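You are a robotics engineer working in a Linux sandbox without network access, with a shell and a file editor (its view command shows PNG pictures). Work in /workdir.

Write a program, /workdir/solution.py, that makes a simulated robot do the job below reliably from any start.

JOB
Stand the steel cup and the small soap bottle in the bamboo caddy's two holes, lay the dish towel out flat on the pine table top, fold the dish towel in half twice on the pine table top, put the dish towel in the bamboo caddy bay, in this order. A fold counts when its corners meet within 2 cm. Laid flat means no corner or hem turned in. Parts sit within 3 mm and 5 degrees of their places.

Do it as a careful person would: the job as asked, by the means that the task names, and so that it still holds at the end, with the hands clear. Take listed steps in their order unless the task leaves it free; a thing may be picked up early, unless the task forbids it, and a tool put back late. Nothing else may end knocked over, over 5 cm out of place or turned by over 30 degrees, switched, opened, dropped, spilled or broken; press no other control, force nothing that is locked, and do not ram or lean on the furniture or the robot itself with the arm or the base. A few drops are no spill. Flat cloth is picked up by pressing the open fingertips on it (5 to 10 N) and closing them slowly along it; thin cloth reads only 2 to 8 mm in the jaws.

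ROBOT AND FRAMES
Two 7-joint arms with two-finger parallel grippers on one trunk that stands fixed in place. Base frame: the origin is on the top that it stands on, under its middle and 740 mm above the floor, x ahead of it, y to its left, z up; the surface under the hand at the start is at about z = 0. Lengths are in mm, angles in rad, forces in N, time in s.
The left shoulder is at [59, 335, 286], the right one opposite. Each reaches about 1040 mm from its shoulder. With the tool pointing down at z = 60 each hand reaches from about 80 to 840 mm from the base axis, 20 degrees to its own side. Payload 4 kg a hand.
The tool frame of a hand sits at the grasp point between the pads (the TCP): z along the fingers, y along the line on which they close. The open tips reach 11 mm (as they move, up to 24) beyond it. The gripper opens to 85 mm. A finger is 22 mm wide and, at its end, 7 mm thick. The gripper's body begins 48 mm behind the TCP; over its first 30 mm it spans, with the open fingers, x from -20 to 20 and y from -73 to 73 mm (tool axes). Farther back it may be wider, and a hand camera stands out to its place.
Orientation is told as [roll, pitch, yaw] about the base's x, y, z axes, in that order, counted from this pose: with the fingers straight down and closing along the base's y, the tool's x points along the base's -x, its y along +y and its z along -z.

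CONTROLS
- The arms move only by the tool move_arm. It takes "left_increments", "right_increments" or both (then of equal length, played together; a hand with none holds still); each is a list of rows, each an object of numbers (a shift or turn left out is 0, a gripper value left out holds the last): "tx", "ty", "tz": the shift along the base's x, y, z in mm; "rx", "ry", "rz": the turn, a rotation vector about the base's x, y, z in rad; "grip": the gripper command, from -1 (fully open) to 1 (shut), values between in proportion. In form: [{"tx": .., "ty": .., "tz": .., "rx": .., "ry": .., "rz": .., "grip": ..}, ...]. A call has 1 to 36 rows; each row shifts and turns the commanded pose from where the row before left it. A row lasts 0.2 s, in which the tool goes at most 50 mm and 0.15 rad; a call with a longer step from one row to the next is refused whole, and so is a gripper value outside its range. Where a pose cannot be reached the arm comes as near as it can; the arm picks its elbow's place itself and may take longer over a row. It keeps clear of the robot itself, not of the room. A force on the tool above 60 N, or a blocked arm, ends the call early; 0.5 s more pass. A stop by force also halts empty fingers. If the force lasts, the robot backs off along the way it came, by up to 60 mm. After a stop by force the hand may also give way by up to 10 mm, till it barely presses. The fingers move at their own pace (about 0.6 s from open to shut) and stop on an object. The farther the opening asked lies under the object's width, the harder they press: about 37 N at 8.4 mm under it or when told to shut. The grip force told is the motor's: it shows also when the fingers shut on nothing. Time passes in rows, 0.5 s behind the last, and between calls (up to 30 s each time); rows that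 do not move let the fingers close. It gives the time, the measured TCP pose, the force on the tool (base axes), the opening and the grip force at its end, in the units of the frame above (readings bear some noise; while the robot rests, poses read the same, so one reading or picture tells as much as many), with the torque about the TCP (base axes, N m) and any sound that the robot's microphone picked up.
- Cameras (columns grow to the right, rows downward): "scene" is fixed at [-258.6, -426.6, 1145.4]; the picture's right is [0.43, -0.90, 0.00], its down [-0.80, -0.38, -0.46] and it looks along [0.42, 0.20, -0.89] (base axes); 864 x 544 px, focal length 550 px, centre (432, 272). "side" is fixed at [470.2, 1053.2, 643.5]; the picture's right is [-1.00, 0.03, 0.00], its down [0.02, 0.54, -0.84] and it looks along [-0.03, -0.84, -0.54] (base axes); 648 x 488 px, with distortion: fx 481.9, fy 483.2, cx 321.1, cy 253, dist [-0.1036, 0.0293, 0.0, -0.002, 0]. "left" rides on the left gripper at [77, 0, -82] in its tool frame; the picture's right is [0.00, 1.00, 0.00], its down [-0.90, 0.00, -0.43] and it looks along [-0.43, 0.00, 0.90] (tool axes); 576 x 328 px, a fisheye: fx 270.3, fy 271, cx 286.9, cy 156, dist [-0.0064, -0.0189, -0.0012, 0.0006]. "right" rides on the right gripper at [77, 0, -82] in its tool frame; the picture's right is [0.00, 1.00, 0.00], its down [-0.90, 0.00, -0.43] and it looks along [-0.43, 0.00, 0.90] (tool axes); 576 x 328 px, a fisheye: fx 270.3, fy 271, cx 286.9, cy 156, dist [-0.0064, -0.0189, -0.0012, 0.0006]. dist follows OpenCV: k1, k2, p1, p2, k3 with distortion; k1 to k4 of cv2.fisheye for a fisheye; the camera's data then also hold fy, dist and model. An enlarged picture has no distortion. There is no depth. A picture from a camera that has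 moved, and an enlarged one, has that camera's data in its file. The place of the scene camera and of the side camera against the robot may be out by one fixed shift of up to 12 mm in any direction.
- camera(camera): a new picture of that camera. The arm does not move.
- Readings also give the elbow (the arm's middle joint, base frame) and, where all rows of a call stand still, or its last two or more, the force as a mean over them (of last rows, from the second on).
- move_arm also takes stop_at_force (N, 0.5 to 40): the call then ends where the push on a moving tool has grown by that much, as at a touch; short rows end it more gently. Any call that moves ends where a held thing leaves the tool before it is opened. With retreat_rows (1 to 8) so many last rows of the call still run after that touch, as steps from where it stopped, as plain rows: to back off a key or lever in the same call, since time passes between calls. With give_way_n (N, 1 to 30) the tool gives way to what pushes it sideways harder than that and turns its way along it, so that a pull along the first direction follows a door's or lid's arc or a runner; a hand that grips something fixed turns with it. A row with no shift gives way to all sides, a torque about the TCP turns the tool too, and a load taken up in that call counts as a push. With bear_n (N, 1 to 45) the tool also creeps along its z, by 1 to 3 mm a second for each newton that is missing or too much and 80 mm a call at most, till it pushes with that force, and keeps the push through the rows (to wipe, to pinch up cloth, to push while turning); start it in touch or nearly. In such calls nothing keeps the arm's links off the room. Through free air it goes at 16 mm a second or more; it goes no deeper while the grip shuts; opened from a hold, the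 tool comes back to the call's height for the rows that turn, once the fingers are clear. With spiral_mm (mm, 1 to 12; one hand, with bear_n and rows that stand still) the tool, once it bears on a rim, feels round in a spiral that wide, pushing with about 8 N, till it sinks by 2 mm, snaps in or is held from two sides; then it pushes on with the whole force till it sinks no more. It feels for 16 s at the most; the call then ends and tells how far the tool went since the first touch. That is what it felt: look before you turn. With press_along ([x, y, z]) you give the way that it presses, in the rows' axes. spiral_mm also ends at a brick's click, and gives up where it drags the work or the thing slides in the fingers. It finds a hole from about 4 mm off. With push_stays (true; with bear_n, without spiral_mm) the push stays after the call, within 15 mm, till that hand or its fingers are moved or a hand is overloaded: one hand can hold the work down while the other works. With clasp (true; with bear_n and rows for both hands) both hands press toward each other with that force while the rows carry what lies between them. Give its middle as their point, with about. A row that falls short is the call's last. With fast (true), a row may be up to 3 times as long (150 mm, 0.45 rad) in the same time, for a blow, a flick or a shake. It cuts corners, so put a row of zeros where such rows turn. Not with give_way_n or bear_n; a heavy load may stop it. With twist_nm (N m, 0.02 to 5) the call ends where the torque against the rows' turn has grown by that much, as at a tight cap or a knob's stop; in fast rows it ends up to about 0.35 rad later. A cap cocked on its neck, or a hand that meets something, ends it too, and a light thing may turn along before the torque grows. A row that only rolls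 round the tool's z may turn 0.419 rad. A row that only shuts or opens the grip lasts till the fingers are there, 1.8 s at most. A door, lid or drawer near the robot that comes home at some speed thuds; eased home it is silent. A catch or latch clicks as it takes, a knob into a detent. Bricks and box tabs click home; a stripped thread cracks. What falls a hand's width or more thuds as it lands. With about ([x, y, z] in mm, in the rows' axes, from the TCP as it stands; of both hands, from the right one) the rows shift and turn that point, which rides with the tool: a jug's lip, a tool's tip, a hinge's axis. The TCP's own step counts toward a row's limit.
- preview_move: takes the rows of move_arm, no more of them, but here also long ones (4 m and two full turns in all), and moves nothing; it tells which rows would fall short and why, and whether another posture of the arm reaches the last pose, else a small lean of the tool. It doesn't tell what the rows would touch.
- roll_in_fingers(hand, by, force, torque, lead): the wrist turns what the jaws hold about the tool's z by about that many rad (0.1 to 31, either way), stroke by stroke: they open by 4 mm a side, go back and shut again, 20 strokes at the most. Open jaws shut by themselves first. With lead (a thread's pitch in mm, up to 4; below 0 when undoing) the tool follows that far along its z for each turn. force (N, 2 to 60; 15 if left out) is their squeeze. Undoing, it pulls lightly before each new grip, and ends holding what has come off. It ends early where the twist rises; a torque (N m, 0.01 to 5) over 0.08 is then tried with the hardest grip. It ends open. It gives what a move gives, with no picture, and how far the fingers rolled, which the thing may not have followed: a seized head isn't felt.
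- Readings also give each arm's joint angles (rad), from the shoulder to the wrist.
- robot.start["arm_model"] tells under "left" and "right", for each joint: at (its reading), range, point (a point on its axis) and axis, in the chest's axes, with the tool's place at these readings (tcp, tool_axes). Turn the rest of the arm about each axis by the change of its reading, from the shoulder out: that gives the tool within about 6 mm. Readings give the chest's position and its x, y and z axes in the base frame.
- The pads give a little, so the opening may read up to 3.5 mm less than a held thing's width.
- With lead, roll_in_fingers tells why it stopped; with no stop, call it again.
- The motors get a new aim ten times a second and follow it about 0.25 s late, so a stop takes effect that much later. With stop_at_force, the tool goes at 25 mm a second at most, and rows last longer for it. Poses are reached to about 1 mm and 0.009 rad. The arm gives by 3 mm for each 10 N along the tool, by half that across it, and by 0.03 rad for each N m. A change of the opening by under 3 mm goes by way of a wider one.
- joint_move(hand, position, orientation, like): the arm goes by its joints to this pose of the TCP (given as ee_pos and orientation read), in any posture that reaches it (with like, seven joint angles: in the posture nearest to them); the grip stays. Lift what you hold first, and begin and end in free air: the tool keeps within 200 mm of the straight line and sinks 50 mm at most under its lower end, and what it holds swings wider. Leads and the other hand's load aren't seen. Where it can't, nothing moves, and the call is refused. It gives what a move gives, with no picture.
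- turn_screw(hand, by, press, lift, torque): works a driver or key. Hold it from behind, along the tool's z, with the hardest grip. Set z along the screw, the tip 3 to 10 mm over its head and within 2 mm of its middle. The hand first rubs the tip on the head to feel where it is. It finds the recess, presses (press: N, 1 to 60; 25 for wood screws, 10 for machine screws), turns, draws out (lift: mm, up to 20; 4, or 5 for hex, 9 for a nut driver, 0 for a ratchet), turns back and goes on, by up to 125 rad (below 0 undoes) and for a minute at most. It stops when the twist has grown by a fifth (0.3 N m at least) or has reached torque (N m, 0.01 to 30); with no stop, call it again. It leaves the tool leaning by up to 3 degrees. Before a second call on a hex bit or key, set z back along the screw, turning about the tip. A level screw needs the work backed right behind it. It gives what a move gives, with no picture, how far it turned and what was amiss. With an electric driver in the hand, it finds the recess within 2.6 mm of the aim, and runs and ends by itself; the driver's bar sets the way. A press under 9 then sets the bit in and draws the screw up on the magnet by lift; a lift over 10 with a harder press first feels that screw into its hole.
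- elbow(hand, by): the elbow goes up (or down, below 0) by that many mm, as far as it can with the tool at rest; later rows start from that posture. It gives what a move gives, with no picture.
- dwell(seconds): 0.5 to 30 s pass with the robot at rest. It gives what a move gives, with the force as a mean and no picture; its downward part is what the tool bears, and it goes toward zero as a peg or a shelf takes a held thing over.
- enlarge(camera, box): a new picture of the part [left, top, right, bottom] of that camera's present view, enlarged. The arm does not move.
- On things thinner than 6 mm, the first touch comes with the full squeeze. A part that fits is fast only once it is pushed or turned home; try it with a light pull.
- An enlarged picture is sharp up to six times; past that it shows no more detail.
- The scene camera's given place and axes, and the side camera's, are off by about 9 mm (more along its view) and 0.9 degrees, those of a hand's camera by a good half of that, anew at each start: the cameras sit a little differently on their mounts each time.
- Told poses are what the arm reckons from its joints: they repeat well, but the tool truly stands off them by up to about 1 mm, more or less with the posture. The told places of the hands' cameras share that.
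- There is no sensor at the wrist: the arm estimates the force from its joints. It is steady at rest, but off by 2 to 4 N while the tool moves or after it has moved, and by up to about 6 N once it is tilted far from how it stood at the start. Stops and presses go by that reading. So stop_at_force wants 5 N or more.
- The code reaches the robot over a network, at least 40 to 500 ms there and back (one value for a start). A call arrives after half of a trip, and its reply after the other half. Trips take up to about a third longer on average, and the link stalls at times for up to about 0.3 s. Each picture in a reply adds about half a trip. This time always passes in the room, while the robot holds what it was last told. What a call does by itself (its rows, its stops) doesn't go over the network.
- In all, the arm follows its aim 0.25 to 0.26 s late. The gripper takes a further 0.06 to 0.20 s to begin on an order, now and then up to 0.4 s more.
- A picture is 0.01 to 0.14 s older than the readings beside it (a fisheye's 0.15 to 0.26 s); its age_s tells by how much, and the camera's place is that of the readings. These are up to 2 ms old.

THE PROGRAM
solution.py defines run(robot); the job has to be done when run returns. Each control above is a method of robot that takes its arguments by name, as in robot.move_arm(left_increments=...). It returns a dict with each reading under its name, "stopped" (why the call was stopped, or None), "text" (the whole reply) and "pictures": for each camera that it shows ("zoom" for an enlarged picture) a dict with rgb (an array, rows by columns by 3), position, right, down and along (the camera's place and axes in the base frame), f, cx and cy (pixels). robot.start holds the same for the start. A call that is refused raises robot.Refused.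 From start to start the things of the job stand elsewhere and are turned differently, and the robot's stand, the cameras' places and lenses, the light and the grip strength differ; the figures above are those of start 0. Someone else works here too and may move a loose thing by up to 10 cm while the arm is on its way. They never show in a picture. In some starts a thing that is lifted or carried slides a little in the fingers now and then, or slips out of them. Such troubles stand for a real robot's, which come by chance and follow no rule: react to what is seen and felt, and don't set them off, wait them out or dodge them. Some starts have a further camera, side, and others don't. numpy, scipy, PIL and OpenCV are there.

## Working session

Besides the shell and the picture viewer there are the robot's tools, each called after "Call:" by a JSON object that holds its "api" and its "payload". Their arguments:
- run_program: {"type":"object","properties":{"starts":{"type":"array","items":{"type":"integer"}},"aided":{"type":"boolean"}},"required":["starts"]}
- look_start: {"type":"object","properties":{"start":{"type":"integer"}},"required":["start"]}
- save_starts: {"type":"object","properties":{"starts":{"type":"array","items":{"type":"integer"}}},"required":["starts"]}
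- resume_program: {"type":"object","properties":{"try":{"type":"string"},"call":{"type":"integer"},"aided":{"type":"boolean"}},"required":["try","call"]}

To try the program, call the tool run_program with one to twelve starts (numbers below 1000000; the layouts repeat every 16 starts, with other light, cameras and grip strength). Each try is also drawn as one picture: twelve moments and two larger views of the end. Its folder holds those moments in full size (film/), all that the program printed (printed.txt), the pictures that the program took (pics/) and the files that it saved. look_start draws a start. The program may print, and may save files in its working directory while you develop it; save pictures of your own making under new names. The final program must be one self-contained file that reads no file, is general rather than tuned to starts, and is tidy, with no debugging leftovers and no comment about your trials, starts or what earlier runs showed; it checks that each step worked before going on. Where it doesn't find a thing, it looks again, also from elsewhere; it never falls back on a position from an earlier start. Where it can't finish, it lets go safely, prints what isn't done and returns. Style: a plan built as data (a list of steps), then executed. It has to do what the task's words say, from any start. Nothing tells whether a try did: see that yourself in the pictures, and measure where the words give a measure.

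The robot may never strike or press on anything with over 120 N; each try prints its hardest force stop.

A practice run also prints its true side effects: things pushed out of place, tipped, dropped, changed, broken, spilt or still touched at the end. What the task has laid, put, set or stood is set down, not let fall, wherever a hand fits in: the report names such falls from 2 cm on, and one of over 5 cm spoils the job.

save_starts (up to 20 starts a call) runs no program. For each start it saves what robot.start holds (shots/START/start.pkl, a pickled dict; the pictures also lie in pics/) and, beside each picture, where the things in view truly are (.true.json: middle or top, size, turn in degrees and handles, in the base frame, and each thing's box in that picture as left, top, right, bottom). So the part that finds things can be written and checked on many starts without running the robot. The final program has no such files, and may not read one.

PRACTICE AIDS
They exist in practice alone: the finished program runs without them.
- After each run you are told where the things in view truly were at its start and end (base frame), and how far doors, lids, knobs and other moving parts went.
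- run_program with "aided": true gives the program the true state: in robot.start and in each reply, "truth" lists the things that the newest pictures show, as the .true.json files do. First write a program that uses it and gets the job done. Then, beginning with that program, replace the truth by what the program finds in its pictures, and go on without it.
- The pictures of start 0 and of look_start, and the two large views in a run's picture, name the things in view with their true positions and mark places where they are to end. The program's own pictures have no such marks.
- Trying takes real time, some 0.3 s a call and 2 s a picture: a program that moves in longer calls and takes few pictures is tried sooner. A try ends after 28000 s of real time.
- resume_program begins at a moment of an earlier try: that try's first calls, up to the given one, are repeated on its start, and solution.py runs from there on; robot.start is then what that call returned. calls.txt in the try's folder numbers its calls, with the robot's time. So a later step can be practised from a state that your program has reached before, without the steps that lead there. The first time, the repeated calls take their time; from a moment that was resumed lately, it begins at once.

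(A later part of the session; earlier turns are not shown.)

```bash
cd /workdir && cat dev/p2_view.py dev/p3_find.py dev/p4_cloth.py
```

```text
# ---------------------------------------------------------------- cameras

CAMERA_PLACE = np.array([76.8, 0.0, -81.6])
CAMERA_TILT = 0.4455
CAMERA_AXES = np.array([[0, 1, 0], [-np.cos(CAMERA_TILT), 0, -np.sin(CAMERA_TILT)],
                        [-np.sin(CAMERA_TILT), 0, np.cos(CAMERA_TILT)]])


class View:
    """A picture and its camera; `offset` is the camera's shift and turn on its mount."""

    def __init__(self, picture, offset=None, gap=None):
        self.rgb = np.asarray(picture["rgb"], np.float32)
        self.focal = np.array([picture["f"], picture.get("fy", picture["f"])])
        self.centre = np.array([picture["cx"], picture["cy"]]) - 0.5
        self.model, self.lens = picture.get("model"), picture.get("dist")
        axes = np.array([picture["right"], picture["down"], picture["along"]], float)
        self.told = np.array(picture["position"], float), Rotation.from_matrix(axes).as_matrix()
        self.gap = gap
        self.mount(np.zeros(6) if offset is None else offset)

    def mount(self, offset):
        position, axes = self.told
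        self.position, self.axes = position + offset[:3] @ axes, turn(offset[3:]) @ axes

    def from_tool(self, points):
        position, axes = self.told
        return position + (points - CAMERA_PLACE) @ CAMERA_AXES.T @ axes

    def pixels(self, points):
        local = (points - self.position) @ self.axes.T
        flat = local[..., :2] / np.maximum(local[..., 2:], 1e-3)
        radius = np.maximum(np.linalg.norm(flat, axis=-1, keepdims=True), 1e-9)
        if self.model == "fisheye":
            angle = np.minimum(np.arctan(radius), 1.3)
            flat = flat / radius * angle * np.polyval([*self.lens[::-1], 1], angle ** 2)
            flat = np.where(angle < 1.02, flat, 9.0)
        elif self.model == "radial":
            flat = flat * np.polyval([self.lens[1], self.lens[0], 1], np.minimum(radius, 1.2) ** 2)
        return self.centre + self.focal * flat

    def rays(self, pixels):
        flat = (np.asarray(pixels, float) - self.centre) / self.focal
        if self.model == "fisheye":
            radius = np.maximum(np.linalg.norm(flat, axis=-1, keepdims=True), 1e-9)
            angle = radius
            for _ in range(5):
                angle = radius / np.polyval([*self.lens[::-1], 1], angle ** 2)
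            flat = flat / radius * np.tan(np.minimum(angle, 1.4))
        return unit(np.concatenate([flat, np.ones_like(flat[..., :1])], axis=-1) @ self.axes)

    def on_level(self, pixels, z):
        rays = self.rays(pixels)
        return self.position + rays * (z - self.position[2]) / np.minimum(rays[..., 2:], -1e-3)

    def at_height(self, xy, seen_at, z):
        """Where a point that was taken to be at the height `seen_at` lies if it is at z."""
        share = (self.position[2] - z) / (self.position[2] - seen_at)
        return self.position[:2] + (xy - self.position[:2]) * share

    def free(self):
        """The pixels that the camera's own hand does not hide."""
        mask = np.ones(self.rgb.shape[:2], np.uint8)
        if self.gap is not None:
            half = self.gap / 2
            tip = tip_reach(self.gap)
            for side in (-1, 1):
                finger = [[x * width, side * (half + y), tip + z] for x in (-1, 1) for width, y, z in
                          ((7, -1, 1), (9.5, 8, 0.5), (12, -1, -6), (12, 9, -5), (12, 16, -18), (12, -1, -42))]
                linkage = [[x, side * y, z] for x in (-22, 18) for y, z in
                           ((half + 1, tip - 36), (half + 30, tip - 34), (75, -60), (6, -75), (75, -80))]
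                body = [[x, side * y, z] for x in (-38, 20) for y in (0, 32) for z in (-46, -90)]
                for part in (finger, linkage, body):
                    corners = np.clip(self.pixels(self.from_tool(np.array(part, float))), -3000, 3000)
                    cv2.fillConvexPoly(mask, cv2.convexHull(corners.astype(np.int32)), 0)
        return mask.astype(np.float32)

    def read(self, image, points):
        """The image's values at points of the room; zero outside of it."""
        return read_pixels(image, self.pixels(points))


def read_pixels(image, pixels):
    flat = pixels.reshape(-1, 2).astype(np.float32)
    padded = np.pad(flat, ((0, -len(flat) % 1024), (0, 0))).reshape(-1, 1024, 2)
    values = cv2.remap(image, padded, None, cv2.INTER_LINEAR)
    return values.reshape(-1, *image.shape[2:])[:len(flat)].reshape(pixels.shape[:-1] + image.shape[2:])


class Grid:
    """A map of the table; rows run along x and columns along y."""

    def __init__(self, low, high, step):
        self.low, self.step = np.array(low, float), step
        self.xy = np.stack(np.meshgrid(*[np.arange(a, b, step) for a, b in zip(low, high)], indexing="ij"), axis=-1)

    def level(self, z):
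        return np.concatenate([self.xy, np.full_like(self.xy[..., :1], z)], axis=-1)

    def read(self, image, xy):
        return read_pixels(image, ((xy - self.low) / self.step)[..., ::-1])

    def place(self, index):
        return self.low + np.array(index, float) * self.step

    def peak(self, score):
        index = np.unravel_index(np.argmax(score), score.shape)
        return self.place(index), float(score[index])


def blur(image, sigma):
    return cv2.GaussianBlur(image, (0, 0), sigma)


def ramp(values, low, high):
    return np.clip((values - low) / (high - low), 0, 1).astype(np.float32)


def tints(rgb, sigma=0.8):
    """Per pixel: how yellow and how strong its colour is beside the wood's (0 and 1), and its brightness."""
    logs = np.log(blur(rgb, sigma) + 5)
    green_red, green_blue = logs[..., 1] - logs[..., 0], logs[..., 1] - logs[..., 2]
    wood = (green_red < -0.25) & (green_blue > 0.3) & (green_blue < 0.9) & (logs[..., 0] > 4.3)
    if wood.mean() < 0.02:
        usual = -0.38, 0.55, 4.7
    else:
        usual = np.median(green_red[wood]), np.median(green_blue[wood]), np.median(logs[..., 1][wood])
    return (green_red - usual[0] + 0.62 * (green_blue - usual[1]),
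            (green_blue - green_red) / (usual[1] - usual[0]), np.exp(logs[..., 1] - usual[2]))


def line_points(a, b, count):
    """Points of an edge, and its direction at each."""
    a, b = np.array(a, float), np.array(b, float)
    return np.linspace(a, b, count), np.tile(unit(b - a), (count, 1))


def ring_points(middle, radius, z, count=40):
    around = toward(np.linspace(0, 2 * np.pi, count, endpoint=False)).T
    return np.c_[middle + radius * around, np.full(count, z)], np.c_[-around[:, 1], around[:, 0], np.zeros(count)]


def join(edges):
    return tuple(np.concatenate(part) for part in zip(*edges))


def edge_normals(view, points, tangents):
    pixels = view.pixels(points)
    along = unit(view.pixels(points + 0.5 * tangents) - pixels)
    return pixels, np.stack([-along[..., 1], along[..., 0]], axis=-1)


def fit_edges(view, image, model, start, spreads, reaches, least_step, free=None):
    """Fits a model's edges to steps in an image that fall toward the right of each edge as pictured.

    Gives the model's figures and the share of its edge points that met such a step.
    """
    figures, share = np.array(start, float), 0.0
    for reach in reaches:
        pixels, normals = edge_normals(view, *model(figures))
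        offsets = np.arange(-reach - 1, reach + 1.01, 0.25)
        places = pixels[:, None] + normals[:, None] * offsets[:, None]
        profile = read_pixels(image, places)
        steps = profile[:, :-8] - profile[:, 8:]
        best = np.argmax(steps * (1 - 0.3 * np.abs(offsets[4:-4]) / reach), axis=1)
        window = np.abs(np.arange(steps.shape[1]) - best[:, None]) <= 4
        top = steps[np.arange(len(best)), best]
        weights = np.maximum(steps - 0.6 * top[:, None], 0) * window + 1e-9
        found = pixels + normals * ((weights @ offsets[4:-4]) / weights.sum(axis=1))[:, None]
        visible = read_pixels(np.ones_like(image) if free is None else free, places).min(axis=1) > 0.99
        good = visible & (top > least_step)
        if good.sum() < 8:
            return figures, 0.0

        def misses(trial):
            off = ((view.pixels(model(trial)[0]) - found) * normals).sum(axis=1)
            return np.r_[off[good], (trial - start) / spreads]

        figures = least_squares(misses, figures, loss="cauchy", f_scale=max(0.5, reach / 5), x_scale=spreads).x
        share = (np.abs(misses(figures)[:good.sum()]) < 1).sum() / max(visible.sum(), len(visible) / 2)
    return figures, share


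def pad_outline(gap):
    """The edges of both open finger pads that stand out against the table, in the tool's frame."""
    edges = []
    for side in (-1, 1):
        inner, outer = side * (gap / 2 + 0.3), side * (gap / 2 + 7.5)
        for a, b, count in (([11, outer, -4], [11, outer, 5], 8),
                            ([9.2, outer - side, 10], [9.2, inner + 2 * side, 10], 10),
                            ([5, inner, 11], [-5, inner, 11], 12),
                            ([-11, inner, 3], [-11, inner, -23], 24)):
            edges.append(line_points(*((a, b) if side < 0 else (b, a)), count))
    return join(edges)


def mount_offset(view):
    """How a hand's camera sits on its mount, from where the open fingers show; None if they do not."""
    image = np.log(np.maximum(blur(2 * view.rgb[..., 0] - view.rgb[..., 2], 0.7), 0) + 60)
    points, tangents = pad_outline(view.gap)
    points, tangents = view.from_tool(points), view.from_tool(points + tangents) - view.from_tool(points)
    view.mount(np.zeros(6))
    shifts = np.array(list(product(np.arange(-15, 15.1, 1.0), repeat=3)))
    scores = []
    for part in np.array_split(shifts, 16):
        pixels, normals = edge_normals(view, points - (part @ view.axes)[:, None], tangents)
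        contrast = read_pixels(image, pixels - 2 * normals) - read_pixels(image, pixels + 2 * normals)
        scores.append(np.minimum(contrast, 0.6).mean(axis=1))

    def model(figures):
        view.mount(np.r_[figures[:3], 0, 0, figures[3]])
        return points, tangents

    start = np.r_[shifts[np.argmax(np.concatenate(scores))], 0]
    figures, share = fit_edges(view, image, model, start, np.array([8, 8, 8, 0.01]), (4, 2, 1.5), 0.12)
    return np.r_[figures[:3], 0, 0, figures[3]] if share > 0.7 else None
# ---------------------------------------------------------------- finding the room and the rigid things

TABLE_MAP, TABLE_SIZE = ((-150, -950), (900, 800)), (793.0, 1211.0)
CADDY_HALF, CADDY_TOP, CADDY_FLOOR = np.array([168.0, 103.0]), 40.0, 6.0
BAY_MIDDLE, BAY_HALF = np.array([36.0, 0.0]), np.array([123.0, 95.0])


@dataclass(frozen=True)
class Vessel:
    """A round thing with a hole of its own, given in the caddy's axes.

    `rings` (radius, height) enclose its top, which looks dark in the mix of colours `shade`.
    """
    name: str
    radius: float
    height: float
    grip_height: float
    hole: tuple
    hole_radius: float
    rings: tuple
    shade: tuple


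CUP = Vessel("steel cup", 27.5, 85.0, 70.0, (-128.0, 50.0), 28.5, ((27.5, 85.0),), (1.5, 0.0, -0.9))
BOTTLE = Vessel("soap bottle", 21.0, 118.0, 76.0, (-128.0, -45.0), 22.0,
                ((21.0, 73.0), (21.0, 80.0), (16.5, 89.0), (11.5, 107.0), (7.0, 116.5)), (0.0, 0.6, 0.4))


@dataclass
class Caddy:
    middle: np.ndarray
    yaw: float

    def place(self, local):
        axis = toward(self.yaw)
        return self.middle + np.asarray(local, float) @ np.array([axis, across(axis)])

    def outline(self, empty):
        """The rims of the empty holes and the edges of the top, each with its darker side on the right."""
        edges = []
        for vessel in empty:
            points, tangents = ring_points(self.place(vessel.hole), vessel.hole_radius, CADDY_TOP)
            edges.append((points, -tangents))
        corners = self.place(CADDY_HALF * [[1, 1], [-1, 1], [-1, -1], [1, -1], [1, 1]])
        for a, b in zip(corners, corners[1:]):
            edges.append(line_points(at(a + 0.03 * (b - a), CADDY_TOP), at(b - 0.03 * (b - a), CADDY_TOP), 20))
        return join(edges)


def wall_shade(yellow, strength):
    return ramp(yellow, 0.12, 0.18) * ramp(strength, 0.6, 0.45)


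def find_walls(views):
    """Where the table meets the wall ahead and the wall on the right; None for one that does not show."""
    grid = Grid(*TABLE_MAP, 4.0)
    ahead, beside = 0, 0
    for view, weight in views:
        yellow, strength, _ = tints(view.rgb)
        wood = view.read(ramp(strength, 0.5, 0.7) * ramp(yellow, 0.2, 0.14) * view.free(), grid.level(0))
        wall = view.read(wall_shade(yellow, strength) * view.free(), grid.level(0))
        for cells in (1, 2, 4, 7):
            ahead = ahead + weight * (np.roll(wood, cells, 0) * np.roll(wall, -cells, 0)).sum(axis=1)
            beside = beside + weight * (np.roll(wood, -cells, 1) * np.roll(wall, cells, 1)).sum(axis=0)
    ahead, beside = ndimage.gaussian_filter1d(ahead, 1), ndimage.gaussian_filter1d(beside, 1)
    corner = grid.place([np.argmax(ahead), np.argmax(beside)])
    return [float(c) if votes.max() > 12 else None for c, votes in zip(corner, (ahead, beside))]


def find_caddy(views, yaw=None):
    """The caddy's rough place from its paler wood and its two dark holes, near a yaw if one is given; or None."""
    grid = Grid(*TABLE_MAP, 6.0)
    pale, dark, seen = np.zeros((3,) + grid.xy.shape[:2], np.float32)
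    for view in views:
        yellow, strength, bright = tints(view.rgb)
        wood = view.read(ramp(strength, 0.5, 0.65) * ramp(yellow, 0.3, 0.2) * view.free(), grid.level(CADDY_TOP))
        light = view.read(np.log(bright), grid.level(CADDY_TOP))
        around = blur(light * wood, 4) / (blur(wood, 4) + 1e-3)
        pale += wood * view.read(2 * ramp(yellow, 0.02, 0.07) - 1, grid.level(CADDY_TOP))
        dark += wood * np.clip((around - light) / 0.25, -1, 1)
        seen += wood
    pale, dark = pale / np.maximum(seen, 1), dark / np.maximum(seen, 1)
    offsets = Grid((-222, -222), (223, 223), grid.step).xy
    best = (0.0, None)
    for yaw in np.radians(np.arange(0, 360, 5)) if yaw is None else yaw + np.radians(np.arange(-60, 61, 5)):
        local = offsets @ np.array([toward(yaw), across(toward(yaw))]).T
        out = (np.abs(local) - CADDY_HALF).max(axis=-1)
        shape = np.where(out < 0, 0.4 + 0.6 * (out > -30), -1.0 * (out < 30))
        holes = sum(np.linalg.norm(local - v.hole, axis=-1) < v.hole_radius for v in (CUP, BOTTLE))
        score = (cv2.filter2D(pale, -1, shape / np.abs(shape).sum(), borderType=cv2.BORDER_CONSTANT)
                 + cv2.filter2D(dark, -1, 0.5 * holes / holes.sum(), borderType=cv2.BORDER_CONSTANT))
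        middle, value = grid.peak(score)
        if value > best[0]:
            best = (value, Caddy(middle, float(wrap(yaw))))
    return best[1] if best[0] > 0.45 else None


def fit_caddy(view, rough, empty):
    """The caddy's exact place from its edges, or None if they are not where they should be."""
    image = np.log(blur(view.rgb[..., 1], 0.7) + 10)
    figures, share = fit_edges(view, image, lambda f: Caddy(f[:2], f[2]).outline(empty),
                               np.r_[rough.middle, rough.yaw], np.array([30, 30, 0.2]), (14, 7, 3, 1.5), 0.06, view.free())
    return Caddy(figures[:2], float(figures[2])) if share > 0.55 else None


def disc(radius, step, inner=-1.0):
    reach = np.ceil(radius / step) * step
    away = np.linalg.norm(Grid((-reach, -reach), (reach + 1, reach + 1), step).xy, axis=-1)
    kernel = (away <= radius) & (away > inner)
    return kernel / kernel.sum()


def top_outline(view, vessel, place, foot):
    """The outline of a standing vessel's top as a camera sees it, with the top on its right."""
    points = np.concatenate([ring_points(place, radius, foot + z, 60)[0] for radius, z in vessel.rings])
    pixels = view.pixels(points)
    hull = cv2.convexHull(pixels.astype(np.float32), returnPoints=False)[:, 0]
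    hull = np.r_[hull, hull[0]]
    along = np.r_[0, np.cumsum(np.linalg.norm(np.diff(pixels[hull], axis=0), axis=1))]
    marks = np.linspace(0, along[-1], 48, endpoint=False)
    points = np.stack([np.interp(marks, along, axis) for axis in points[hull].T], axis=1)
    return points, unit(np.roll(points, -1, axis=0) - np.roll(points, 1, axis=0))


def fit_vessel(view, vessel, rough, reach, foot=0.0):
    """The exact place of a vessel that stands near the rough one; None if it does not show there."""
    shade = np.log(blur(view.rgb, 0.7) + 4) @ np.float32(vessel.shade)
    points, tangents = top_outline(view, vessel, rough, foot)
    shifts = Grid((-reach, -reach), (reach + 1, reach + 1), 0.75).level(0).reshape(-1, 3)
    pixels, normals = edge_normals(view, points + shifts[:, None], tangents)
    inner, outer = (read_pixels(shade, pixels + side * normals) for side in (3, -3))
    score = (ramp(outer - inner, 0.05, 0.55) * read_pixels(view.free(), pixels)).mean(axis=1)
    near = np.linalg.norm(shifts - shifts[np.argmax(score)], axis=1) < 3
    return rough + np.average(shifts[near, :2], axis=0, weights=score[near] ** 12) if score.max() > 0.65 else None


def find_vessel(view, vessel, room):
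    """Where the cup or the bottle stands on the table; None if it does not show."""
    grid = Grid((room.back - TABLE_SIZE[0], room.right), (room.back, room.right + TABLE_SIZE[1]), 3.0)
    yellow, strength, bright = tints(view.rgb)
    free = view.free()

    def share(image, z, radius, inner=-1.0):
        return cv2.filter2D(view.read(image * free, grid.level(z)), -1, disc(radius, grid.step, inner))

    if vessel is CUP:
        steel = ramp(strength, 0.55, 0.35) * (1 - wall_shade(yellow, strength))
        score = (share(steel, vessel.height, 24) * np.sqrt(np.abs(share(ramp(bright, 0.9, 0.65), vessel.height, 24)))
                 * share(1 - steel, vessel.height, 42, 32))
    else:
        amber = ramp(strength - 2 * yellow, 1.4, 1.7)
        score = (share(ramp(bright, 0.5, 0.35) * (1 - amber), vessel.height - 5, 8)
                 * np.minimum(share(amber, 82, 20, 12) / 0.45, 1))
    score = blur(score, 1.0)
    for _ in range(3):
        rough, value = grid.peak(score)
        place = fit_vessel(view, vessel, rough, 14) if value > 0.25 else None
        if place is not None:
            return place
        score[np.linalg.norm(grid.xy - rough, axis=-1) < 30] = 0
    return None
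# ---------------------------------------------------------------- seeing the towel

TOWEL_LENGTH, TOWEL_WIDTH = 400.0, 280.0
STRIPE_INSETS, STRIPE_HALF = (21.0, 34.0), 7.0


@dataclass
class Corner:
    """A corner of the towel; `long` and `short` run along its hems, `inset` is its hem's first stripe."""
    p: np.ndarray
    long: np.ndarray
    short: np.ndarray
    inset: float
    score: float


class Cloth:
    """The towel as seen from above: maps of where it is, and of its white stripes."""

    def __init__(self, views, room, z=2.0):
        self.grid = grid = Grid((60, room.right), (room.back + 12, room.right + 1260), 1.5)
        cover, white, core, weight = np.zeros((4,) + grid.xy.shape[:2], np.float32)
        for view in views:
            yellow, strength, _ = tints(view.rgb)
            free = view.read(cv2.erode(view.free(), np.ones((5, 5)), borderValue=0), grid.level(z))
            free = (free > 0.99) * np.maximum(-unit(grid.level(z) - view.position)[..., 2], 0) ** 4
            free = (free / np.maximum(view.position[2], 50) ** 2).astype(np.float32)
            pale = ramp(strength, 0.75, 0.45)
            yellow = yellow + 0.15 * ramp(blur(view.rgb[..., 1], 0.8), 215, 240)
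            cover += free * view.read(ramp(yellow - 0.02 - 0.16 * ramp(strength, 0.3, 1.1), -0.04, 0.08), grid.level(z))
            white += free * view.read(pale, grid.level(z))
            core += free * view.read(ramp(yellow, 0.25, 0.35) * (1 - pale), grid.level(z))
            weight += free
        self.seen = (weight > 0).astype(np.float32)
        cover, white, core = (layer / np.maximum(weight, 1e-12) for layer in (cover, white, core))
        core = ndimage.binary_opening(core > 0.5, np.ones((3, 3)))
        near = cv2.distanceTransform((~core).astype(np.uint8), cv2.DIST_L2, 3) * grid.step < 18
        labels, count = ndimage.label(ndimage.binary_opening((cover > 0.5) & near, np.ones((3, 3))))
        sizes = np.bincount(labels[core], minlength=count + 1)[1:]
        self.mask = ndimage.binary_fill_holes(labels == 1 + np.argmax(sizes)) if count else labels > 0
        self.area = self.mask.sum() * grid.step ** 2
        self.cover = np.where(ndimage.binary_erosion(self.mask, iterations=2), 1,
                              cover * ndimage.binary_dilation(self.mask, iterations=2)).astype(np.float32)
        self.white = white * self.cover

    def middle(self):
        return self.grid.xy[self.mask].mean(axis=0)

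    def outline(self):
        contour = max(cv2.findContours(self.mask.astype(np.uint8), cv2.RETR_EXTERNAL, cv2.CHAIN_APPROX_NONE)[0], key=len)
        return self.grid.place(contour[:, 0, ::-1])

    def cut_off(self):
        """The points of the outline beyond which nothing was seen."""
        outline = self.outline()
        inside = outline[:, 0] < self.grid.xy[-1, 0, 0] - 20
        return outline[inside & (self.grid.read(cv2.erode(self.seen, np.ones((7, 7))), outline) < 0.5)]

    def tip_near(self, place, inward):
        """The outermost point of the outline at about this place, or None."""
        if self.area < 500:
            return None
        outline = self.outline()
        outline = outline[np.linalg.norm(outline - place, axis=1) < 25]
        tip = outline[np.argmin(outline @ inward)] if len(outline) else None
        return tip if tip is not None and dist(tip, place) < 15 else None

    def likeness(self, places, angles, side, inset):
        """How much the towel looks like a corner at these places, with its long hem at these angles."""
        def patch(image, us, vs):
            u, v = np.array(list(product(us, vs)), float).T
            long = toward(angles).T[:, None]
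            short = side * long[..., ::-1] * [-1, 1]
            return self.grid.read(image, places[:, None] + u[:, None] * long + v[:, None] * short).mean(axis=1)

        bare, yellow = self.seen * (1 - self.cover), self.cover - self.white
        run, rise = np.arange(3, 28, 4), np.arange(3, inset + 10, 4)
        parts = [patch(bare, run, (-3, -6)), patch(bare, (-3, -6), rise),
                 patch(yellow, run, (2.5, 5)), patch(self.cover, (2.5, 5), rise),
                 patch(yellow, run[:5], (inset - STRIPE_HALF - 3, inset - STRIPE_HALF - 7)),
                 patch(self.white, run[:4], inset + np.array([-4, 0, 4])),
                 0.6 + 0.4 * patch(yellow, run[:4], inset + STRIPE_HALF + np.array([4, 8]))]
        return np.prod(parts, axis=0)

    def corners(self, least=0.25):
        """The corners that lie open to view, the plainest first."""
        outline = self.outline()[::2]
        crowd = self.grid.read(cv2.filter2D(self.cover, -1, disc(12, self.grid.step)), outline)
        tips = outline[(crowd < 0.42) & (crowd <= ndimage.minimum_filter1d(crowd, 5, mode="wrap"))]
        found = []
        for tip in tips:
            trials = np.array(list(product(*(tip[:, None] + [-3, 0, 3]), np.arange(0, 2 * np.pi, 0.1))))
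            scores = {kind: self.likeness(trials[:, :2], trials[:, 2], *kind)
                      for kind in product((-1, 1), STRIPE_INSETS)}
            side, inset = max(scores, key=lambda kind: scores[kind].max())
            best = trials[np.argmax(scores[side, inset])]
            trials = best + np.array(list(product(*[np.arange(-3, 3.1, 1)] * 2, np.arange(-0.16, 0.17, 0.04))))
            score = self.likeness(trials[:, :2], trials[:, 2], side, inset)
            if score.max() > least:
                *p, angle = np.average(trials, axis=0, weights=score ** 8)
                found.append(Corner(np.array(p), toward(angle), side * across(toward(angle)), inset, float(score.max())))
        corners = []
        for corner in sorted(found, key=lambda c: -c.score):
            if all(dist(corner.p, other.p) > 15 for other in corners):
                corners.append(corner)
        return corners

    def grain(self):
        """The direction in which the stripes mostly run."""
        inside = ndimage.binary_erosion(self.mask, iterations=4)
        along_x, along_y = (slope[inside] for slope in np.gradient(blur(self.white, 1.5)))
        return across(toward(np.angle(((along_x + 1j * along_y) ** 2).sum()) / 2))

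    def tips(self):
        """The four outermost tips, in pairs that share a long side; true corners where these show."""
        outline, long, corners = self.outline(), self.grain(), self.corners(0.15)
        sides = []
        for short in (across(long), -across(long)):
            sides.append([])
            for along in (long, -long):
                tip = outline[np.argmin(outline @ (along + short))]
                true = [c for c in corners if dist(c.p, tip) < 10 + 50 * c.score and c.long @ along > 0.5]
                sides[-1].append(true[0] if true else Corner(tip, along, short, 0.0, 0.0))
        return sides
```

```bash
cd /workdir && cat dev/p5_eyes.py dev/p6_vessel.py dev/p7_towel.py
```

```text
# ---------------------------------------------------------------- looking

HEADINGS = (0.0, 0.5, -0.5, 1.0, -1.0, 1.5, -1.5, 2.0, -2.0)


class Eyes:
    """Takes pictures with the hands' cameras."""

    def __init__(self, body):
        self.body = body
        self.offsets = {hand: [] for hand in HANDS}
        height, width = body.robot.start["pictures"]["left"]["rgb"].shape[:2]
        self.box = [(width - height) // 2, 0, (width + height) // 2, height]

    def picture(self, hand):
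        body, offsets = self.body, self.offsets[hand]
        view = View(body.robot.enlarge(camera=hand, box=self.box)["pictures"]["zoom"], gap=body.gap(hand))
        if len(offsets) < 3 and view.gap > FULL_GAP - 2:
            offset = mount_offset(view)
            if offset is not None:
                offsets.append(offset)
        view.mount(self.offset(hand))
        return view

    def first_views(self):
        """The hands' wide pictures from the start."""
        for hand in HANDS:
            self.picture(hand)
        return [View(self.body.robot.start["pictures"][hand], self.offset(hand), self.body.gap(hand)) for hand in HANDS]

    def offset(self, hand):
        return np.median(self.offsets[hand], axis=0) if self.offsets[hand] else np.zeros(6)

    def look_round(self, hand, spot, height):
        """A picture from above, taken from the side that leaves the arm most at ease."""
        shoulder = self.body.chains[hand].points[1, :2]
        headings = sorted(np.arange(-np.pi, np.pi, np.pi / 8),
                          key=lambda h: abs(dist(spot - (0.3 * height + 170) * toward(h), shoulder) - 430))
        return self.look(hand, spot, height, headings[:8])

    def look(self, hand, spot, height, headings=HEADINGS):
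        """A picture from above, with the spot in the middle of what the fingers leave free."""
        def poses():
            for tilt, z in ((0.0, height), (-0.25, height), (0.25, height), (0.0, 0.8 * height)):
                for heading in headings:
                    R = grip_frame(heading, CAMERA_TILT + tilt)
                    camera = at(spot - z * np.tan(0.29 + tilt) * toward(heading), z)
                    yield Pose(camera - R @ CAMERA_PLACE, R, FULL_GAP)

        if not self.body.go_to_any(hand, poses()):
            raise Trouble(f"the {hand} hand cannot look at {np.round(spot)}")
        return self.picture(hand)


SEARCH_SPOTS = ((-330, 230), (-600, 130), (-120, 170), (-480, 330), (-330, 520), (-680, 260), (-330, 90))


class Site:
    """What is known of the room, the caddy and the vessels; SEARCH_SPOTS count from the room's corner."""

    def __init__(self, body, eyes):
        self.body, self.eyes = body, eyes
        self.caddy, self.empty, self.views = None, [CUP, BOTTLE], []
        self.places, self.lost_near = {}, {}

    def survey(self):
        """Finds the walls, then the caddy and the vessels."""
        body = self.body
        if not self.views:
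            self.views = [(view, 4) for view in self.eyes.first_views()]
        self.views.append((View(body.robot.camera(camera="scene")["pictures"]["scene"]), 0.4))
        walls = find_walls(self.views)
        if None in walls:
            raise Trouble("the walls behind the table do not show")
        body.room = Room(walls[0] - 12, walls[1] + 15)
        for hand, chain in body.chains.items():
            body.room.put(hand + " pillar", chain.points[1], chain.points[1, 2] + 55, rounding=50)
        views = self.search(lambda: self.caddy and len(self.places) == 2)
        walls = find_walls(self.views + [(view, 8) for view in views])
        body.room.back, body.room.right = walls[0] - 8, walls[1] + 8
        self.inspect_caddy()

    def search(self, found, near=()):
        """Looks from place after place for the caddy and for the vessels that are missing, till `found()`."""
        room, views = self.body.room, []
        for spot in [*near, *(np.add(spot, (room.back, room.right)) for spot in SEARCH_SPOTS)]:
            try:
                views.append(self.eyes.look_round("right", spot, 360))
            except Trouble:
                continue
            for vessel in self.empty:
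                place = None if vessel in self.places else find_vessel(views[-1], vessel, room)
                if place is not None:
                    self.note_vessel(vessel, place)
            if not self.caddy:
                self.note_caddy(find_caddy(views))
            if found():
                return views
        missing = [vessel.name for vessel in self.empty if vessel not in self.places] + ["caddy"] * (not self.caddy)
        raise Trouble("not found: " + ", ".join(missing))

    def note_vessel(self, vessel, place, foot=0.0):
        if place is None:
            self.lost_near[vessel] = self.places.pop(vessel)
        else:
            self.places[vessel] = place
            self.body.room.put(vessel.name, place, foot + vessel.height, rounding=vessel.radius)

    def note_caddy(self, caddy):
        if caddy:
            self.caddy = caddy
            self.body.room.put("caddy", caddy.middle, CADDY_TOP, CADDY_HALF, toward(caddy.yaw))
            for vessel in {CUP, BOTTLE} - set(self.empty):
                self.note_vessel(vessel, caddy.place(vessel.hole), CADDY_FLOOR)

    def locate(self, vessel):
        if vessel not in self.places:
            self.search(lambda: vessel in self.places, [self.lost_near[vessel]])
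            self.inspect_caddy()
        return self.places[vessel]

    def confirm_in_hole(self, vessel):
        """Looks whether a vessel stands in its hole."""
        self.empty.remove(vessel)
        self.note_caddy(self.caddy)
        try:
            view, hole = self.inspect_caddy(), self.caddy.place(vessel.hole)
            seen = fit_vessel(view, vessel, hole, 9, CADDY_FLOOR)
            note("confirm", vessel.name, seen is not None and seen - hole)
            if seen is None or dist(seen, hole) > 6:
                raise Trouble(f"the {vessel.name} is not in its hole")
        except Trouble:
            self.empty.append(vessel)
            self.note_vessel(vessel, None)
            raise

    def inspect_caddy(self):
        """Takes the caddy's exact place afresh; gives the picture that shows it."""
        for local, height in (((-110, 0), 280), ((-40, 0), 380), ((-100, 0), 330), ((40, 0), 400)):
            view = self.eyes.look_round("right", self.caddy.place(local), height)
            caddy = fit_caddy(view, self.caddy, self.empty)
            if not caddy:
                self.note_caddy(find_caddy([view], None if len(self.empty) == 2 else self.caddy.yaw))
                caddy = fit_caddy(view, self.caddy, self.empty)
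            if caddy:
                self.note_caddy(caddy)
                return view
        raise Trouble("the caddy's edges do not show")
# ---------------------------------------------------------------- standing the cup and the bottle in the caddy

LOW_CARRY, SWUNG_CARRY, HIGH_CARRY, HOVER = 58.0, 74.0, 140.0, 38.0
LEANS = (0.0, 0.3, -0.3, 0.6, 0.9, -0.6)


@dataclass
class Hold:
    """How the hand stands to an upright vessel."""
    vessel: Vessel
    heading: float
    lean: float

    def pose(self, xy, foot, gap=None):
        return Pose(at(xy, foot + self.vessel.grip_height), grip_frame(self.heading, self.lean), gap)

    def over(self, xy, foot=0.0, gap=None):
        return self.pose(xy, foot + self.vessel.height - self.vessel.grip_height + HOVER, gap)

    def taking(self, xy, height=SWUNG_CARRY):
        return [self.over(xy, 0, FULL_GAP), self.pose(xy, 0), self.pose(xy, height, 0)]

    def placing(self, xy, height=SWUNG_CARRY):
        return [self.pose(xy, height, 0), self.pose(xy, CADDY_FLOOR),
                self.pose(xy, CADDY_FLOOR, 2 * self.vessel.radius + 16), self.over(xy, CADDY_FLOOR)]

    def load(self):
        """A ball round the vessel's lower part, in the tool's frame."""
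        return np.r_[-(self.vessel.grip_height - 20) * grip_frame(0, self.lean)[2], self.vessel.radius + 7]


class Porter:
    """Stands the vessels in their holes."""

    def __init__(self, site):
        self.site, self.body, self.eyes, self.hand = site, site.body, site.eyes, "right"

    def merit(self, path):
        return self.body.best_posture(self.hand, path[:1], path[1:])[0]

    def holds(self, vessel, lean, path):
        """The few holds with which the arm has most room for a path, each with its merit."""
        holds = [Hold(vessel, heading, lean) for heading in np.arange(-np.pi, np.pi, np.pi / 12)]
        rated = [(self.merit(path(hold)), hold) for hold in holds]
        rated.sort(key=lambda entry: abs(entry[1].heading + 0.4) - min(entry[0], 18))
        return [entry for entry in rated[:6] if entry[0] > 2]

    def arc(self, start, end, vessel):
        """A pose between two others, on an arc round the shoulder; None if the vessel would not pass there."""
        shoulder, between = self.body.chains[self.hand].points[1, :2], blend(start, end, 2)[0]
        radius = (dist(start.p[:2], shoulder) + dist(end.p[:2], shoulder)) / 2
        between.p[:2] = shoulder + radius * unit(between.p[:2] - shoulder)
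        feet = np.array([[pose.p] for pose in densify([start, between, end], 15)])
        feet[..., 2] += vessel.radius - vessel.grip_height
        return between if self.body.room.clearance(feet, np.array([vessel.radius]), vessel.name).min() > 10 else None

    def plan(self, vessel, place, hole):
        """The holds at both ends and the level way between them; no way where the arm has to change its posture."""
        best = (0, None)
        for lean in LEANS:
            pairs = list(product(self.holds(vessel, lean, lambda hold: hold.taking(place)),
                                 self.holds(vessel, lean, lambda hold: hold.placing(hole))))
            pairs.sort(key=lambda pair: abs(pair[0][1].heading - pair[1][1].heading))
            for (first_merit, first), (last_merit, last) in pairs[:8]:
                options = [(min(first_merit, last_merit, 18) / 2, (first, [], last))]
                for height in (LOW_CARRY, HIGH_CARRY):
                    taking, placing = first.taking(place, height), last.placing(hole, height)
                    between = self.arc(taking[-1], placing[0], vessel)
                    if between:
                        merit = self.merit([*taking, between, *placing])
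                        options.append((merit, (first, [taking[-1], between, placing[0]], last)))
                        break
                best = max(best, *options, key=lambda option: option[0])
                if best[0] >= 12:
                    return best[1]
        if best[1] is None:
            raise Trouble(f"the {vessel.name} is out of reach")
        return best[1]

    def stand(self, vessel):
        """Takes a vessel to its hole and looks whether it stands in it."""
        body, site = self.body, self.site
        place, hole = site.locate(vessel), site.caddy.place(vessel.hole)
        body.target = vessel.name
        first, way, last = self.plan(vessel, place, hole)
        try:
            place = self.grasp(first, place, [*way, *last.placing(hole)] if way else first.taking(place)[2:])
            self.carry(first, way, last, hole)
            self.insert(last, hole)
        except Trouble:
            if self.holds_fast(vessel) and dist(body.pose(self.hand).p, first.pose(place, 0).p) > 8:
                self.carry(last, [], first, place)
                body.move({self.hand: [first.pose(place, -8)]}, stride=5, stop_at_force=6)
            raise
        finally:
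            self.let_go(first)
        site.confirm_in_hole(vessel)

    def holds_fast(self, vessel):
        return abs(self.body.gap(self.hand) - 2 * vessel.radius + 1) < 4

    def grasp(self, hold, place, later):
        """Grips the vessel after a close look at it; gives its exact place."""
        body, hand, vessel = self.body, self.hand, hold.vessel
        body.reach(hand, [hold.over(place, 0, FULL_GAP)], [hold.pose(place, 0), *later])
        seen = fit_vessel(self.eyes.picture(hand), vessel, place, 24)
        self.site.note_vessel(vessel, seen)
        if seen is None or dist(seen, place) > 9:
            raise Trouble(f"the {vessel.name} has moved")
        body.move({hand: [hold.over(seen)]})
        stopped = body.move({hand: [hold.pose(seen, 0)]}, stride=10, stop_at_force=8)
        self.site.note_vessel(vessel, None)
        if stopped:
            raise Trouble(f"the hand met something on its way down to the {vessel.name}")
        body.set_gap([hand], 0)
        if not self.holds_fast(vessel):
            raise Trouble(f"the fingers missed the {vessel.name}")
        return seen

    def carry(self, first, way, last, goal):
        """Lifts the vessel and brings it over the goal, along the level way if there is one."""
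        body, hand, vessel = self.body, self.hand, first.vessel
        body.move({hand: [body.pose(hand).at_height(way[0].p[2] if way else vessel.grip_height + SWUNG_CARRY)]}, stride=20)
        if way:
            body.move({hand: way[1:]}, stride=30)
        else:
            body.chains[hand].load = first.load()
            body.reach(hand, [last.pose(goal, SWUNG_CARRY)], [last.pose(goal, LOW_CARRY)])
            body.chains[hand].load = NO_LOAD
        body.move({hand: [last.pose(goal, LOW_CARRY)]}, stride=25, rest=1)
        if not self.holds_fast(vessel):
            raise Trouble(f"the {vessel.name} slipped out")

    def insert(self, hold, hole):
        """Lowers the vessel till it touches, and feels for the hole if it stands on the rim."""
        body, hand = self.body, self.hand

        def on_rim():
            return body.pose(hand).p[2] - hold.vessel.grip_height > CADDY_TOP - 12

        body.move({hand: [hold.pose(hole, -4)]}, stride=5, stop_at_force=6)
        if on_rim():
            body.play({hand: [{"tx": 0.0}] * 3}, bear_n=8, spiral_mm=7, press_along=[0, 0, -1])
            body.move({hand: [body.pose(hand).at_height(hold.vessel.grip_height - 4)]}, stride=5, stop_at_force=6)
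        if on_rim():
            raise Trouble(f"the {hold.vessel.name} does not go into its hole")

    def let_go(self, hold):
        """Opens the fingers and lifts them clear of the vessel."""
        body, hand = self.body, self.hand
        body.chains[hand].load = NO_LOAD
        if body.gap(hand) < 2 * hold.vessel.radius + 10:
            body.set_gap([hand], 2 * hold.vessel.radius + 16)
        here = body.pose(hand)
        body.move({hand: [here.at_height(max(here.p[2], hold.over(here.p, CADDY_FLOOR).p[2]))]}, stride=20)
        body.set_gap([hand], FULL_GAP)
        body.target = None
# ---------------------------------------------------------------- handling the towel

PINCH_GAP, BITE, CORNER_INSET, RISE = 44.0, 32.0, 14.0, 70.0


def tips_at(xy, z, R, gap=0.0):
    """The pose that has the fingertips over a point, with their lowest edge at the height z."""
    tilt = 8 * abs(R[2, 0]) + (gap / 2 + 5) * abs(R[2, 1])
    return Pose(at(xy, z + tilt) - tip_reach(gap) * R[:, 2], R, gap)


@dataclass(frozen=True)
class Bite:
    """How far inside a hem the inner finger comes down, how wide the fingers stand, and how hard they press."""
    depth: float = 32.0
    gap: float = 44.0
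    press: float = 7.0
    tilt: float = 0.0
    rows: int = 8


@dataclass
class Pinch:
    """A hold across a hem."""
    hand: str
    hem: np.ndarray
    inward: np.ndarray
    heading: float
    lean: float
    bite: Bite

    def frame(self):
        return tipped(grip_frame(self.heading, self.lean), self.inward, self.bite.tilt)

    def middle(self):
        return self.hem + (self.bite.depth - self.bite.gap / 2) * self.inward

    def approach(self):
        down = tips_at(self.middle(), 0, self.frame(), self.bite.gap)
        return [down.shifted(-95 * down.R[:, 2], FULL_GAP), down.shifted(16 * UP, down.gap), down]

    def lifted(self, z):
        return tips_at(self.middle(), z, self.frame())


def pinches(hand, hem, inward, bite=Bite()):
    """The ways of pinching a hem at a point, the squarest first."""
    for skew, lean in ((0, 0), (0, 0.25), (0, -0.25), (0, 0.5), (0, -0.5), (0.35, 0.3), (-0.35, 0.3),
                       (0.35, -0.3), (-0.35, -0.3), (0.35, 0.55), (-0.35, 0.55)):
        angle = bearing(inward) + skew
        for heading in sorted(wrap(angle + np.array([-0.5, 0.5]) * np.pi), key=lambda h: abs(h - 0.3 * SIDES[hand])):
            yield Pinch(hand, hem, toward(angle), heading, lean, bite)


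def with_rise(poses):
    return [*poses, poses[-1].shifted(RISE * UP, FULL_GAP)]


def corner_pinches(hand, corner):
    return pinches(hand, corner.p + (CORNER_INSET if corner.score else 22.0) * corner.long, corner.short)


class Towel:
    """Spreads, folds and stows the towel."""

    def __init__(self, body, eyes, caddy, spot):
        self.body, self.eyes, self.caddy, self.spot = body, eyes, caddy, spot
        beside_caddy = caddy.place(CADDY_HALF * [[1, 1], [1, -1], [-1, 1], [-1, -1]])[:, 1].max()
        self.middle_y = max(beside_caddy + TOWEL_LENGTH / 2 + 60, 0.0)
        self.near_x = min(body.room.back - TOWEL_WIDTH - 100, 310.0)

    # ---- looking

    def park(self, hand):
        """Takes a hand out of the way, to its own side."""
        body, here = self.body, self.body.pose(hand)
        if SIDES[hand] * (here.p[1] - self.middle_y) > 290 and here.p[2] > 150:
            return
        headings = sorted(HEADINGS, key=lambda h: abs(wrap(h - bearing(here.R[:, 0]))))
        if not body.go_to_any(hand, (Pose(np.array([x, self.middle_y + SIDES[hand] * y, 180.0]),
                                          tipped(grip_frame(heading), AHEAD, 0.2), FULL_GAP)
                                     for heading, y, x in product(headings, (310, 360), (460, 400, 520)))):
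            raise Trouble(f"the {hand} hand finds no place to wait")

    def survey(self, height=410.0):
        """Looks at the towel from above, from more places if it does not show whole."""
        spot, views = self.spot, []
        self.park("right")
        for _ in range(4):
            views.append(self.eyes.look("left", spot, height))
            cloth = Cloth(views, self.body.room)
            if cloth.area < 3000:
                raise Trouble("the towel is not in sight")
            hidden = cloth.cut_off()
            if len(hidden) < 4:
                break
            spot = hidden[np.argmax(np.linalg.norm(hidden - spot, axis=1))]
            spot = spot + 90 * unit(cloth.middle() - spot)
        self.spot = cloth.middle()
        return cloth

    # ---- holding

    def holds(self, hand):
        return 0.7 < self.body.gap(hand) < 25

    def tips(self, hand):
        here = self.body.pose(hand)
        return here.p + tip_reach(self.body.gap(hand)) * here.R[:, 2]

    def close_on(self, pinch):
        """Presses the open fingertips down and closes them slowly."""
        body, hand = self.body, pinch.hand
        _, above, down = pinch.approach()
        body.move({hand: [above]}, stride=30)
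        if not body.move({hand: [down.shifted(-8 * UP)]}, stride=5, stop_at_force=6):
            raise Trouble("the fingertips met no table")
        rows = [{"grip": grip_for(gap)} for gap in np.linspace(down.gap - 4, 0, pinch.bite.rows)] + [{"grip": 1.0}] * 5
        body.play({hand: rows}, bear_n=pinch.bite.press, press_along=[0, 0, -1])
        note("pinch", hand, pinch.lean, body.gap(hand), body.state[hand + "_finger_force"])
        if not self.holds(hand):
            raise Trouble(f"the {hand} hand's pinch caught nothing")

    def plan(self, hand, ways):
        """Of the ways (pinch, poses after it, ...), the first with room for the arm; None if there is none."""
        plan = self.body.choose(hand, ((way[0].approach(), with_rise(way[1]), way) for way in ways), enough=12)
        return plan and plan[2]

    def take(self, pinch, later, *_):
        """Pinches a hem, after a close look at whether it still lies there."""
        self.body.reach(pinch.hand, pinch.approach(), with_rise(later))
        close = Cloth([self.eyes.picture(pinch.hand)], self.body.room)
        if close.area > 500:
            outline = close.outline() - pinch.hem
            outline = outline[(np.abs(outline @ across(pinch.inward)) < 6) & (np.abs(outline @ pinch.inward) < 18)]
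        if close.area <= 500 or not len(outline):
            raise Trouble("the towel has moved")
        pinch.hem = pinch.hem + np.median(outline @ pinch.inward) * pinch.inward
        self.close_on(pinch)

    def release(self, hands, gap=70.0):
        """Opens the fingers where they are and rises."""
        body = self.body
        body.play({hand: [{"grip": grip_for(g)} for g in np.linspace(0, gap, 5)[1:]] for hand in hands})
        body.move({hand: [body.pose(hand).shifted(30 * UP), body.pose(hand).shifted(RISE * UP, FULL_GAP)]
                   for hand in hands}, stride=25)

    def let_go(self):
        """Sets down whatever the hands still hold, and lifts them clear."""
        body = self.body
        holding = [hand for hand in HANDS if self.holds(hand)]
        if any(self.tips(hand)[2] > 30 for hand in holding):
            def lowered(hand, x, upright):
                R = body.pose(hand).R
                y = self.tips(hand)[1] if x is None or len(holding) > 1 else self.middle_y + SIDES[hand] * 150
                return [tips_at((x or self.tips(hand)[0], y), 8, levelled(R) if upright else R)]

            self.first_possible({hand: lowered(hand, x, upright) for hand in holding}
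                                for x in (self.near_x + 80, self.near_x + 170, None) for upright in (True, False))
        for hand in HANDS:
            if body.gap(hand) < FULL_GAP - 5 or body.pose(hand).p[2] < 80:
                body.set_gap([hand], 45)
                here = body.pose(hand)
                body.move({hand: [here.at_height(max(here.p[2], 120), FULL_GAP)]})

    def first_possible(self, choices, rising=False, **options):
        """Makes the first of these moves that nothing speaks against."""
        objection = None
        for paths in choices:
            objection = self.body.objection(self.body.lay_out(
                {hand: with_rise(path) if rising else path for hand, path in paths.items()}))
            if not objection:
                return self.body.move(paths, **{"stride": 25, **options})
        raise Trouble(objection)

    # ---- spreading

    def pull(self, cloth):
        """Draws one side of the towel far across the table, which opens a heap."""
        body, middle = self.body, cloth.middle()
        hand = "right" if middle[1] > self.middle_y + 60 else "left"
        goal = np.array([self.near_x + 160, self.middle_y + (-200 if hand == "right" else 380)])
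        way, outline = unit(goal - middle), cloth.outline()
        lead = (outline @ way).max()
        choices = [(c.p @ way - lead + 150 * c.score - 40, corner_pinches(hand, c)) for c in cloth.corners(0.5)]
        for angle in (0, 0.4, -0.4, 0.8, -0.8):
            outward = toward(bearing(way) + angle)
            tip = outline[np.argmax(outline @ outward)]
            choices.append((tip @ way - lead, pinches(hand, tip, -outward)))

        def plans():
            for _, ways in sorted(choices, key=lambda choice: -choice[0]):
                for pinch in ways:
                    frame = grip_frame(pinch.heading + wrap(bearing(-way) - bearing(pinch.inward)) / 2)
                    between = (pinch.middle() + goal) / 2
                    yield pinch, [pinch.lifted(40), tips_at(between, 90, frame),
                                  tips_at(goal - 40 * way, 40, frame), tips_at(goal, 8, frame)]

        self.park(other_hand(hand))
        plan = self.plan(hand, plans())
        if plan is None:
            raise Trouble("no side of the towel is in reach")
        self.take(*plan)
        body.move({hand: plan[1]}, stride=25)
        self.release([hand])
        self.spot = goal - 200 * way

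    def laying(self, hand, heading, half, lean=1.05, end_lean=0.0):
        """Poses that hang the towel before the wall and draw it toward the robot onto the table."""
        y, frame = self.middle_y + SIDES[hand] * half, grip_frame(heading)
        end = self.near_x + BITE
        far, top = min(end + TOWEL_WIDTH + 80, self.body.room.back - 32), TOWEL_WIDTH + 15
        marks = ((far - 30, top + 10, lean), (far, top - 10, lean), (end + 50, 25, end_lean + 0.2), (end, 8, end_lean))
        return [tips_at((x, y), z, tipped(frame, AHEAD, angle)) for x, z, angle in marks]

    def plan_lay(self, hand, corner):
        """A pinch at a corner, the poses after it and the heading at which to hold the hem; None if out of reach."""
        def plans():
            for pinch in corner_pinches(hand, corner):
                heading = -SIDES[hand] * np.pi / 2 * np.sign(toward(pinch.heading) @ corner.long)
                for end_lean in (0.0, -0.3):
                    yield pinch, [pinch.lifted(50), *self.laying(hand, heading, 190, end_lean=end_lean)], heading

        return self.plan(hand, plans())

    def lay(self, pair):
        """Takes two tips of a long side, draws the hem between them taut and lays the towel down.

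        False if they are out of reach.
        """
        body, pair = self.body, dict(zip(HANDS, sorted(pair, key=lambda corner: -corner.p[1])))
        self.park("left")
        plans = {hand: self.plan_lay(hand, pair[hand]) for hand in HANDS}
        if not all(plans.values()):
            return False
        for hand in HANDS:
            self.take(*plans[hand])
        body.move({hand: plans[hand][1][:1] for hand in HANDS}, stride=25)

        def both(half, marks, **shape):
            return {hand: self.laying(hand, plans[hand][2], half, **shape)[marks] for hand in HANDS}

        half = min(dist(*map(self.tips, HANDS)) / 2 - 15, 170)
        self.first_possible((both(half, slice(1), lean=lean) for lean in (1.05, 0.85, 1.2)), stride=35)
        body.move({hand: [body.pose(hand).shifted([0, SIDES[hand] * (191 - half), 0])] for hand in HANDS},
                  stride=4, stop_at_force=5.5)
        half = (self.tips("left")[1] - self.tips("right")[1]) / 2
        note("taut", round(2 * half))
        self.watch("hang")
        if not all(self.holds(hand) for hand in HANDS):
            raise Trouble("a corner slipped out")
        self.first_possible((both(half - 3, slice(1, None), lean=lean, end_lean=end)
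                             for end in (0.0, -0.15, -0.3) for lean in (1.05, 0.85, 1.2)), rising=True, stride=20)
        self.release(HANDS)
        self.spot = np.array([self.near_x + TOWEL_WIDTH / 2, self.middle_y])
        return True

    def watch(self, tag):
        pass

    def spread_once(self, cloth):
        """One try at getting the towel flatter."""
        if cloth.area > 0.55 * TOWEL_LENGTH * TOWEL_WIDTH:
            sides = cloth.tips()
            note("tips", [[(np.round(c.p).astype(int).tolist(), int(c.inset), round(c.score, 2)) for c in s] for s in sides])
            for a, b in sorted(sides, key=lambda side: -sum(c.score for c in side)):
                if abs(a.p[1] - b.p[1]) > 150 and self.lay((a, b)):
                    return
        note("pull", round(cloth.area / TOWEL_LENGTH / TOWEL_WIDTH, 2))
        self.pull(cloth)

    # ---- folding

    def folding(self, pinch, goal, height, end_lean):
        """Poses that carry a pinched hem over to the place `goal`."""
        way = unit(goal - pinch.hem)
        end, frame = goal - pinch.bite.depth * way, grip_frame(pinch.heading + wrap(bearing(way) - bearing(pinch.inward)))
        half = dist(goal, pinch.hem) / 2
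        top = 0.88 * (half - pinch.bite.depth)
        marks = ((pinch.middle() + 12 * way, 18, 0), (goal - half * way, top, 0.5), (end - 25 * way, height + 22, 1), (end, height, 1))
        return [tips_at(xy, z, tipped(frame, -way, share * end_lean)) for xy, z, share in marks]


def levelled(R):
    """The upright frame nearest to this one."""
    axis = np.cross(R[:, 2], -UP)
    return turn(unit(axis) * np.arccos(np.clip(-R[2, 2], -1, 1))) @ R
```

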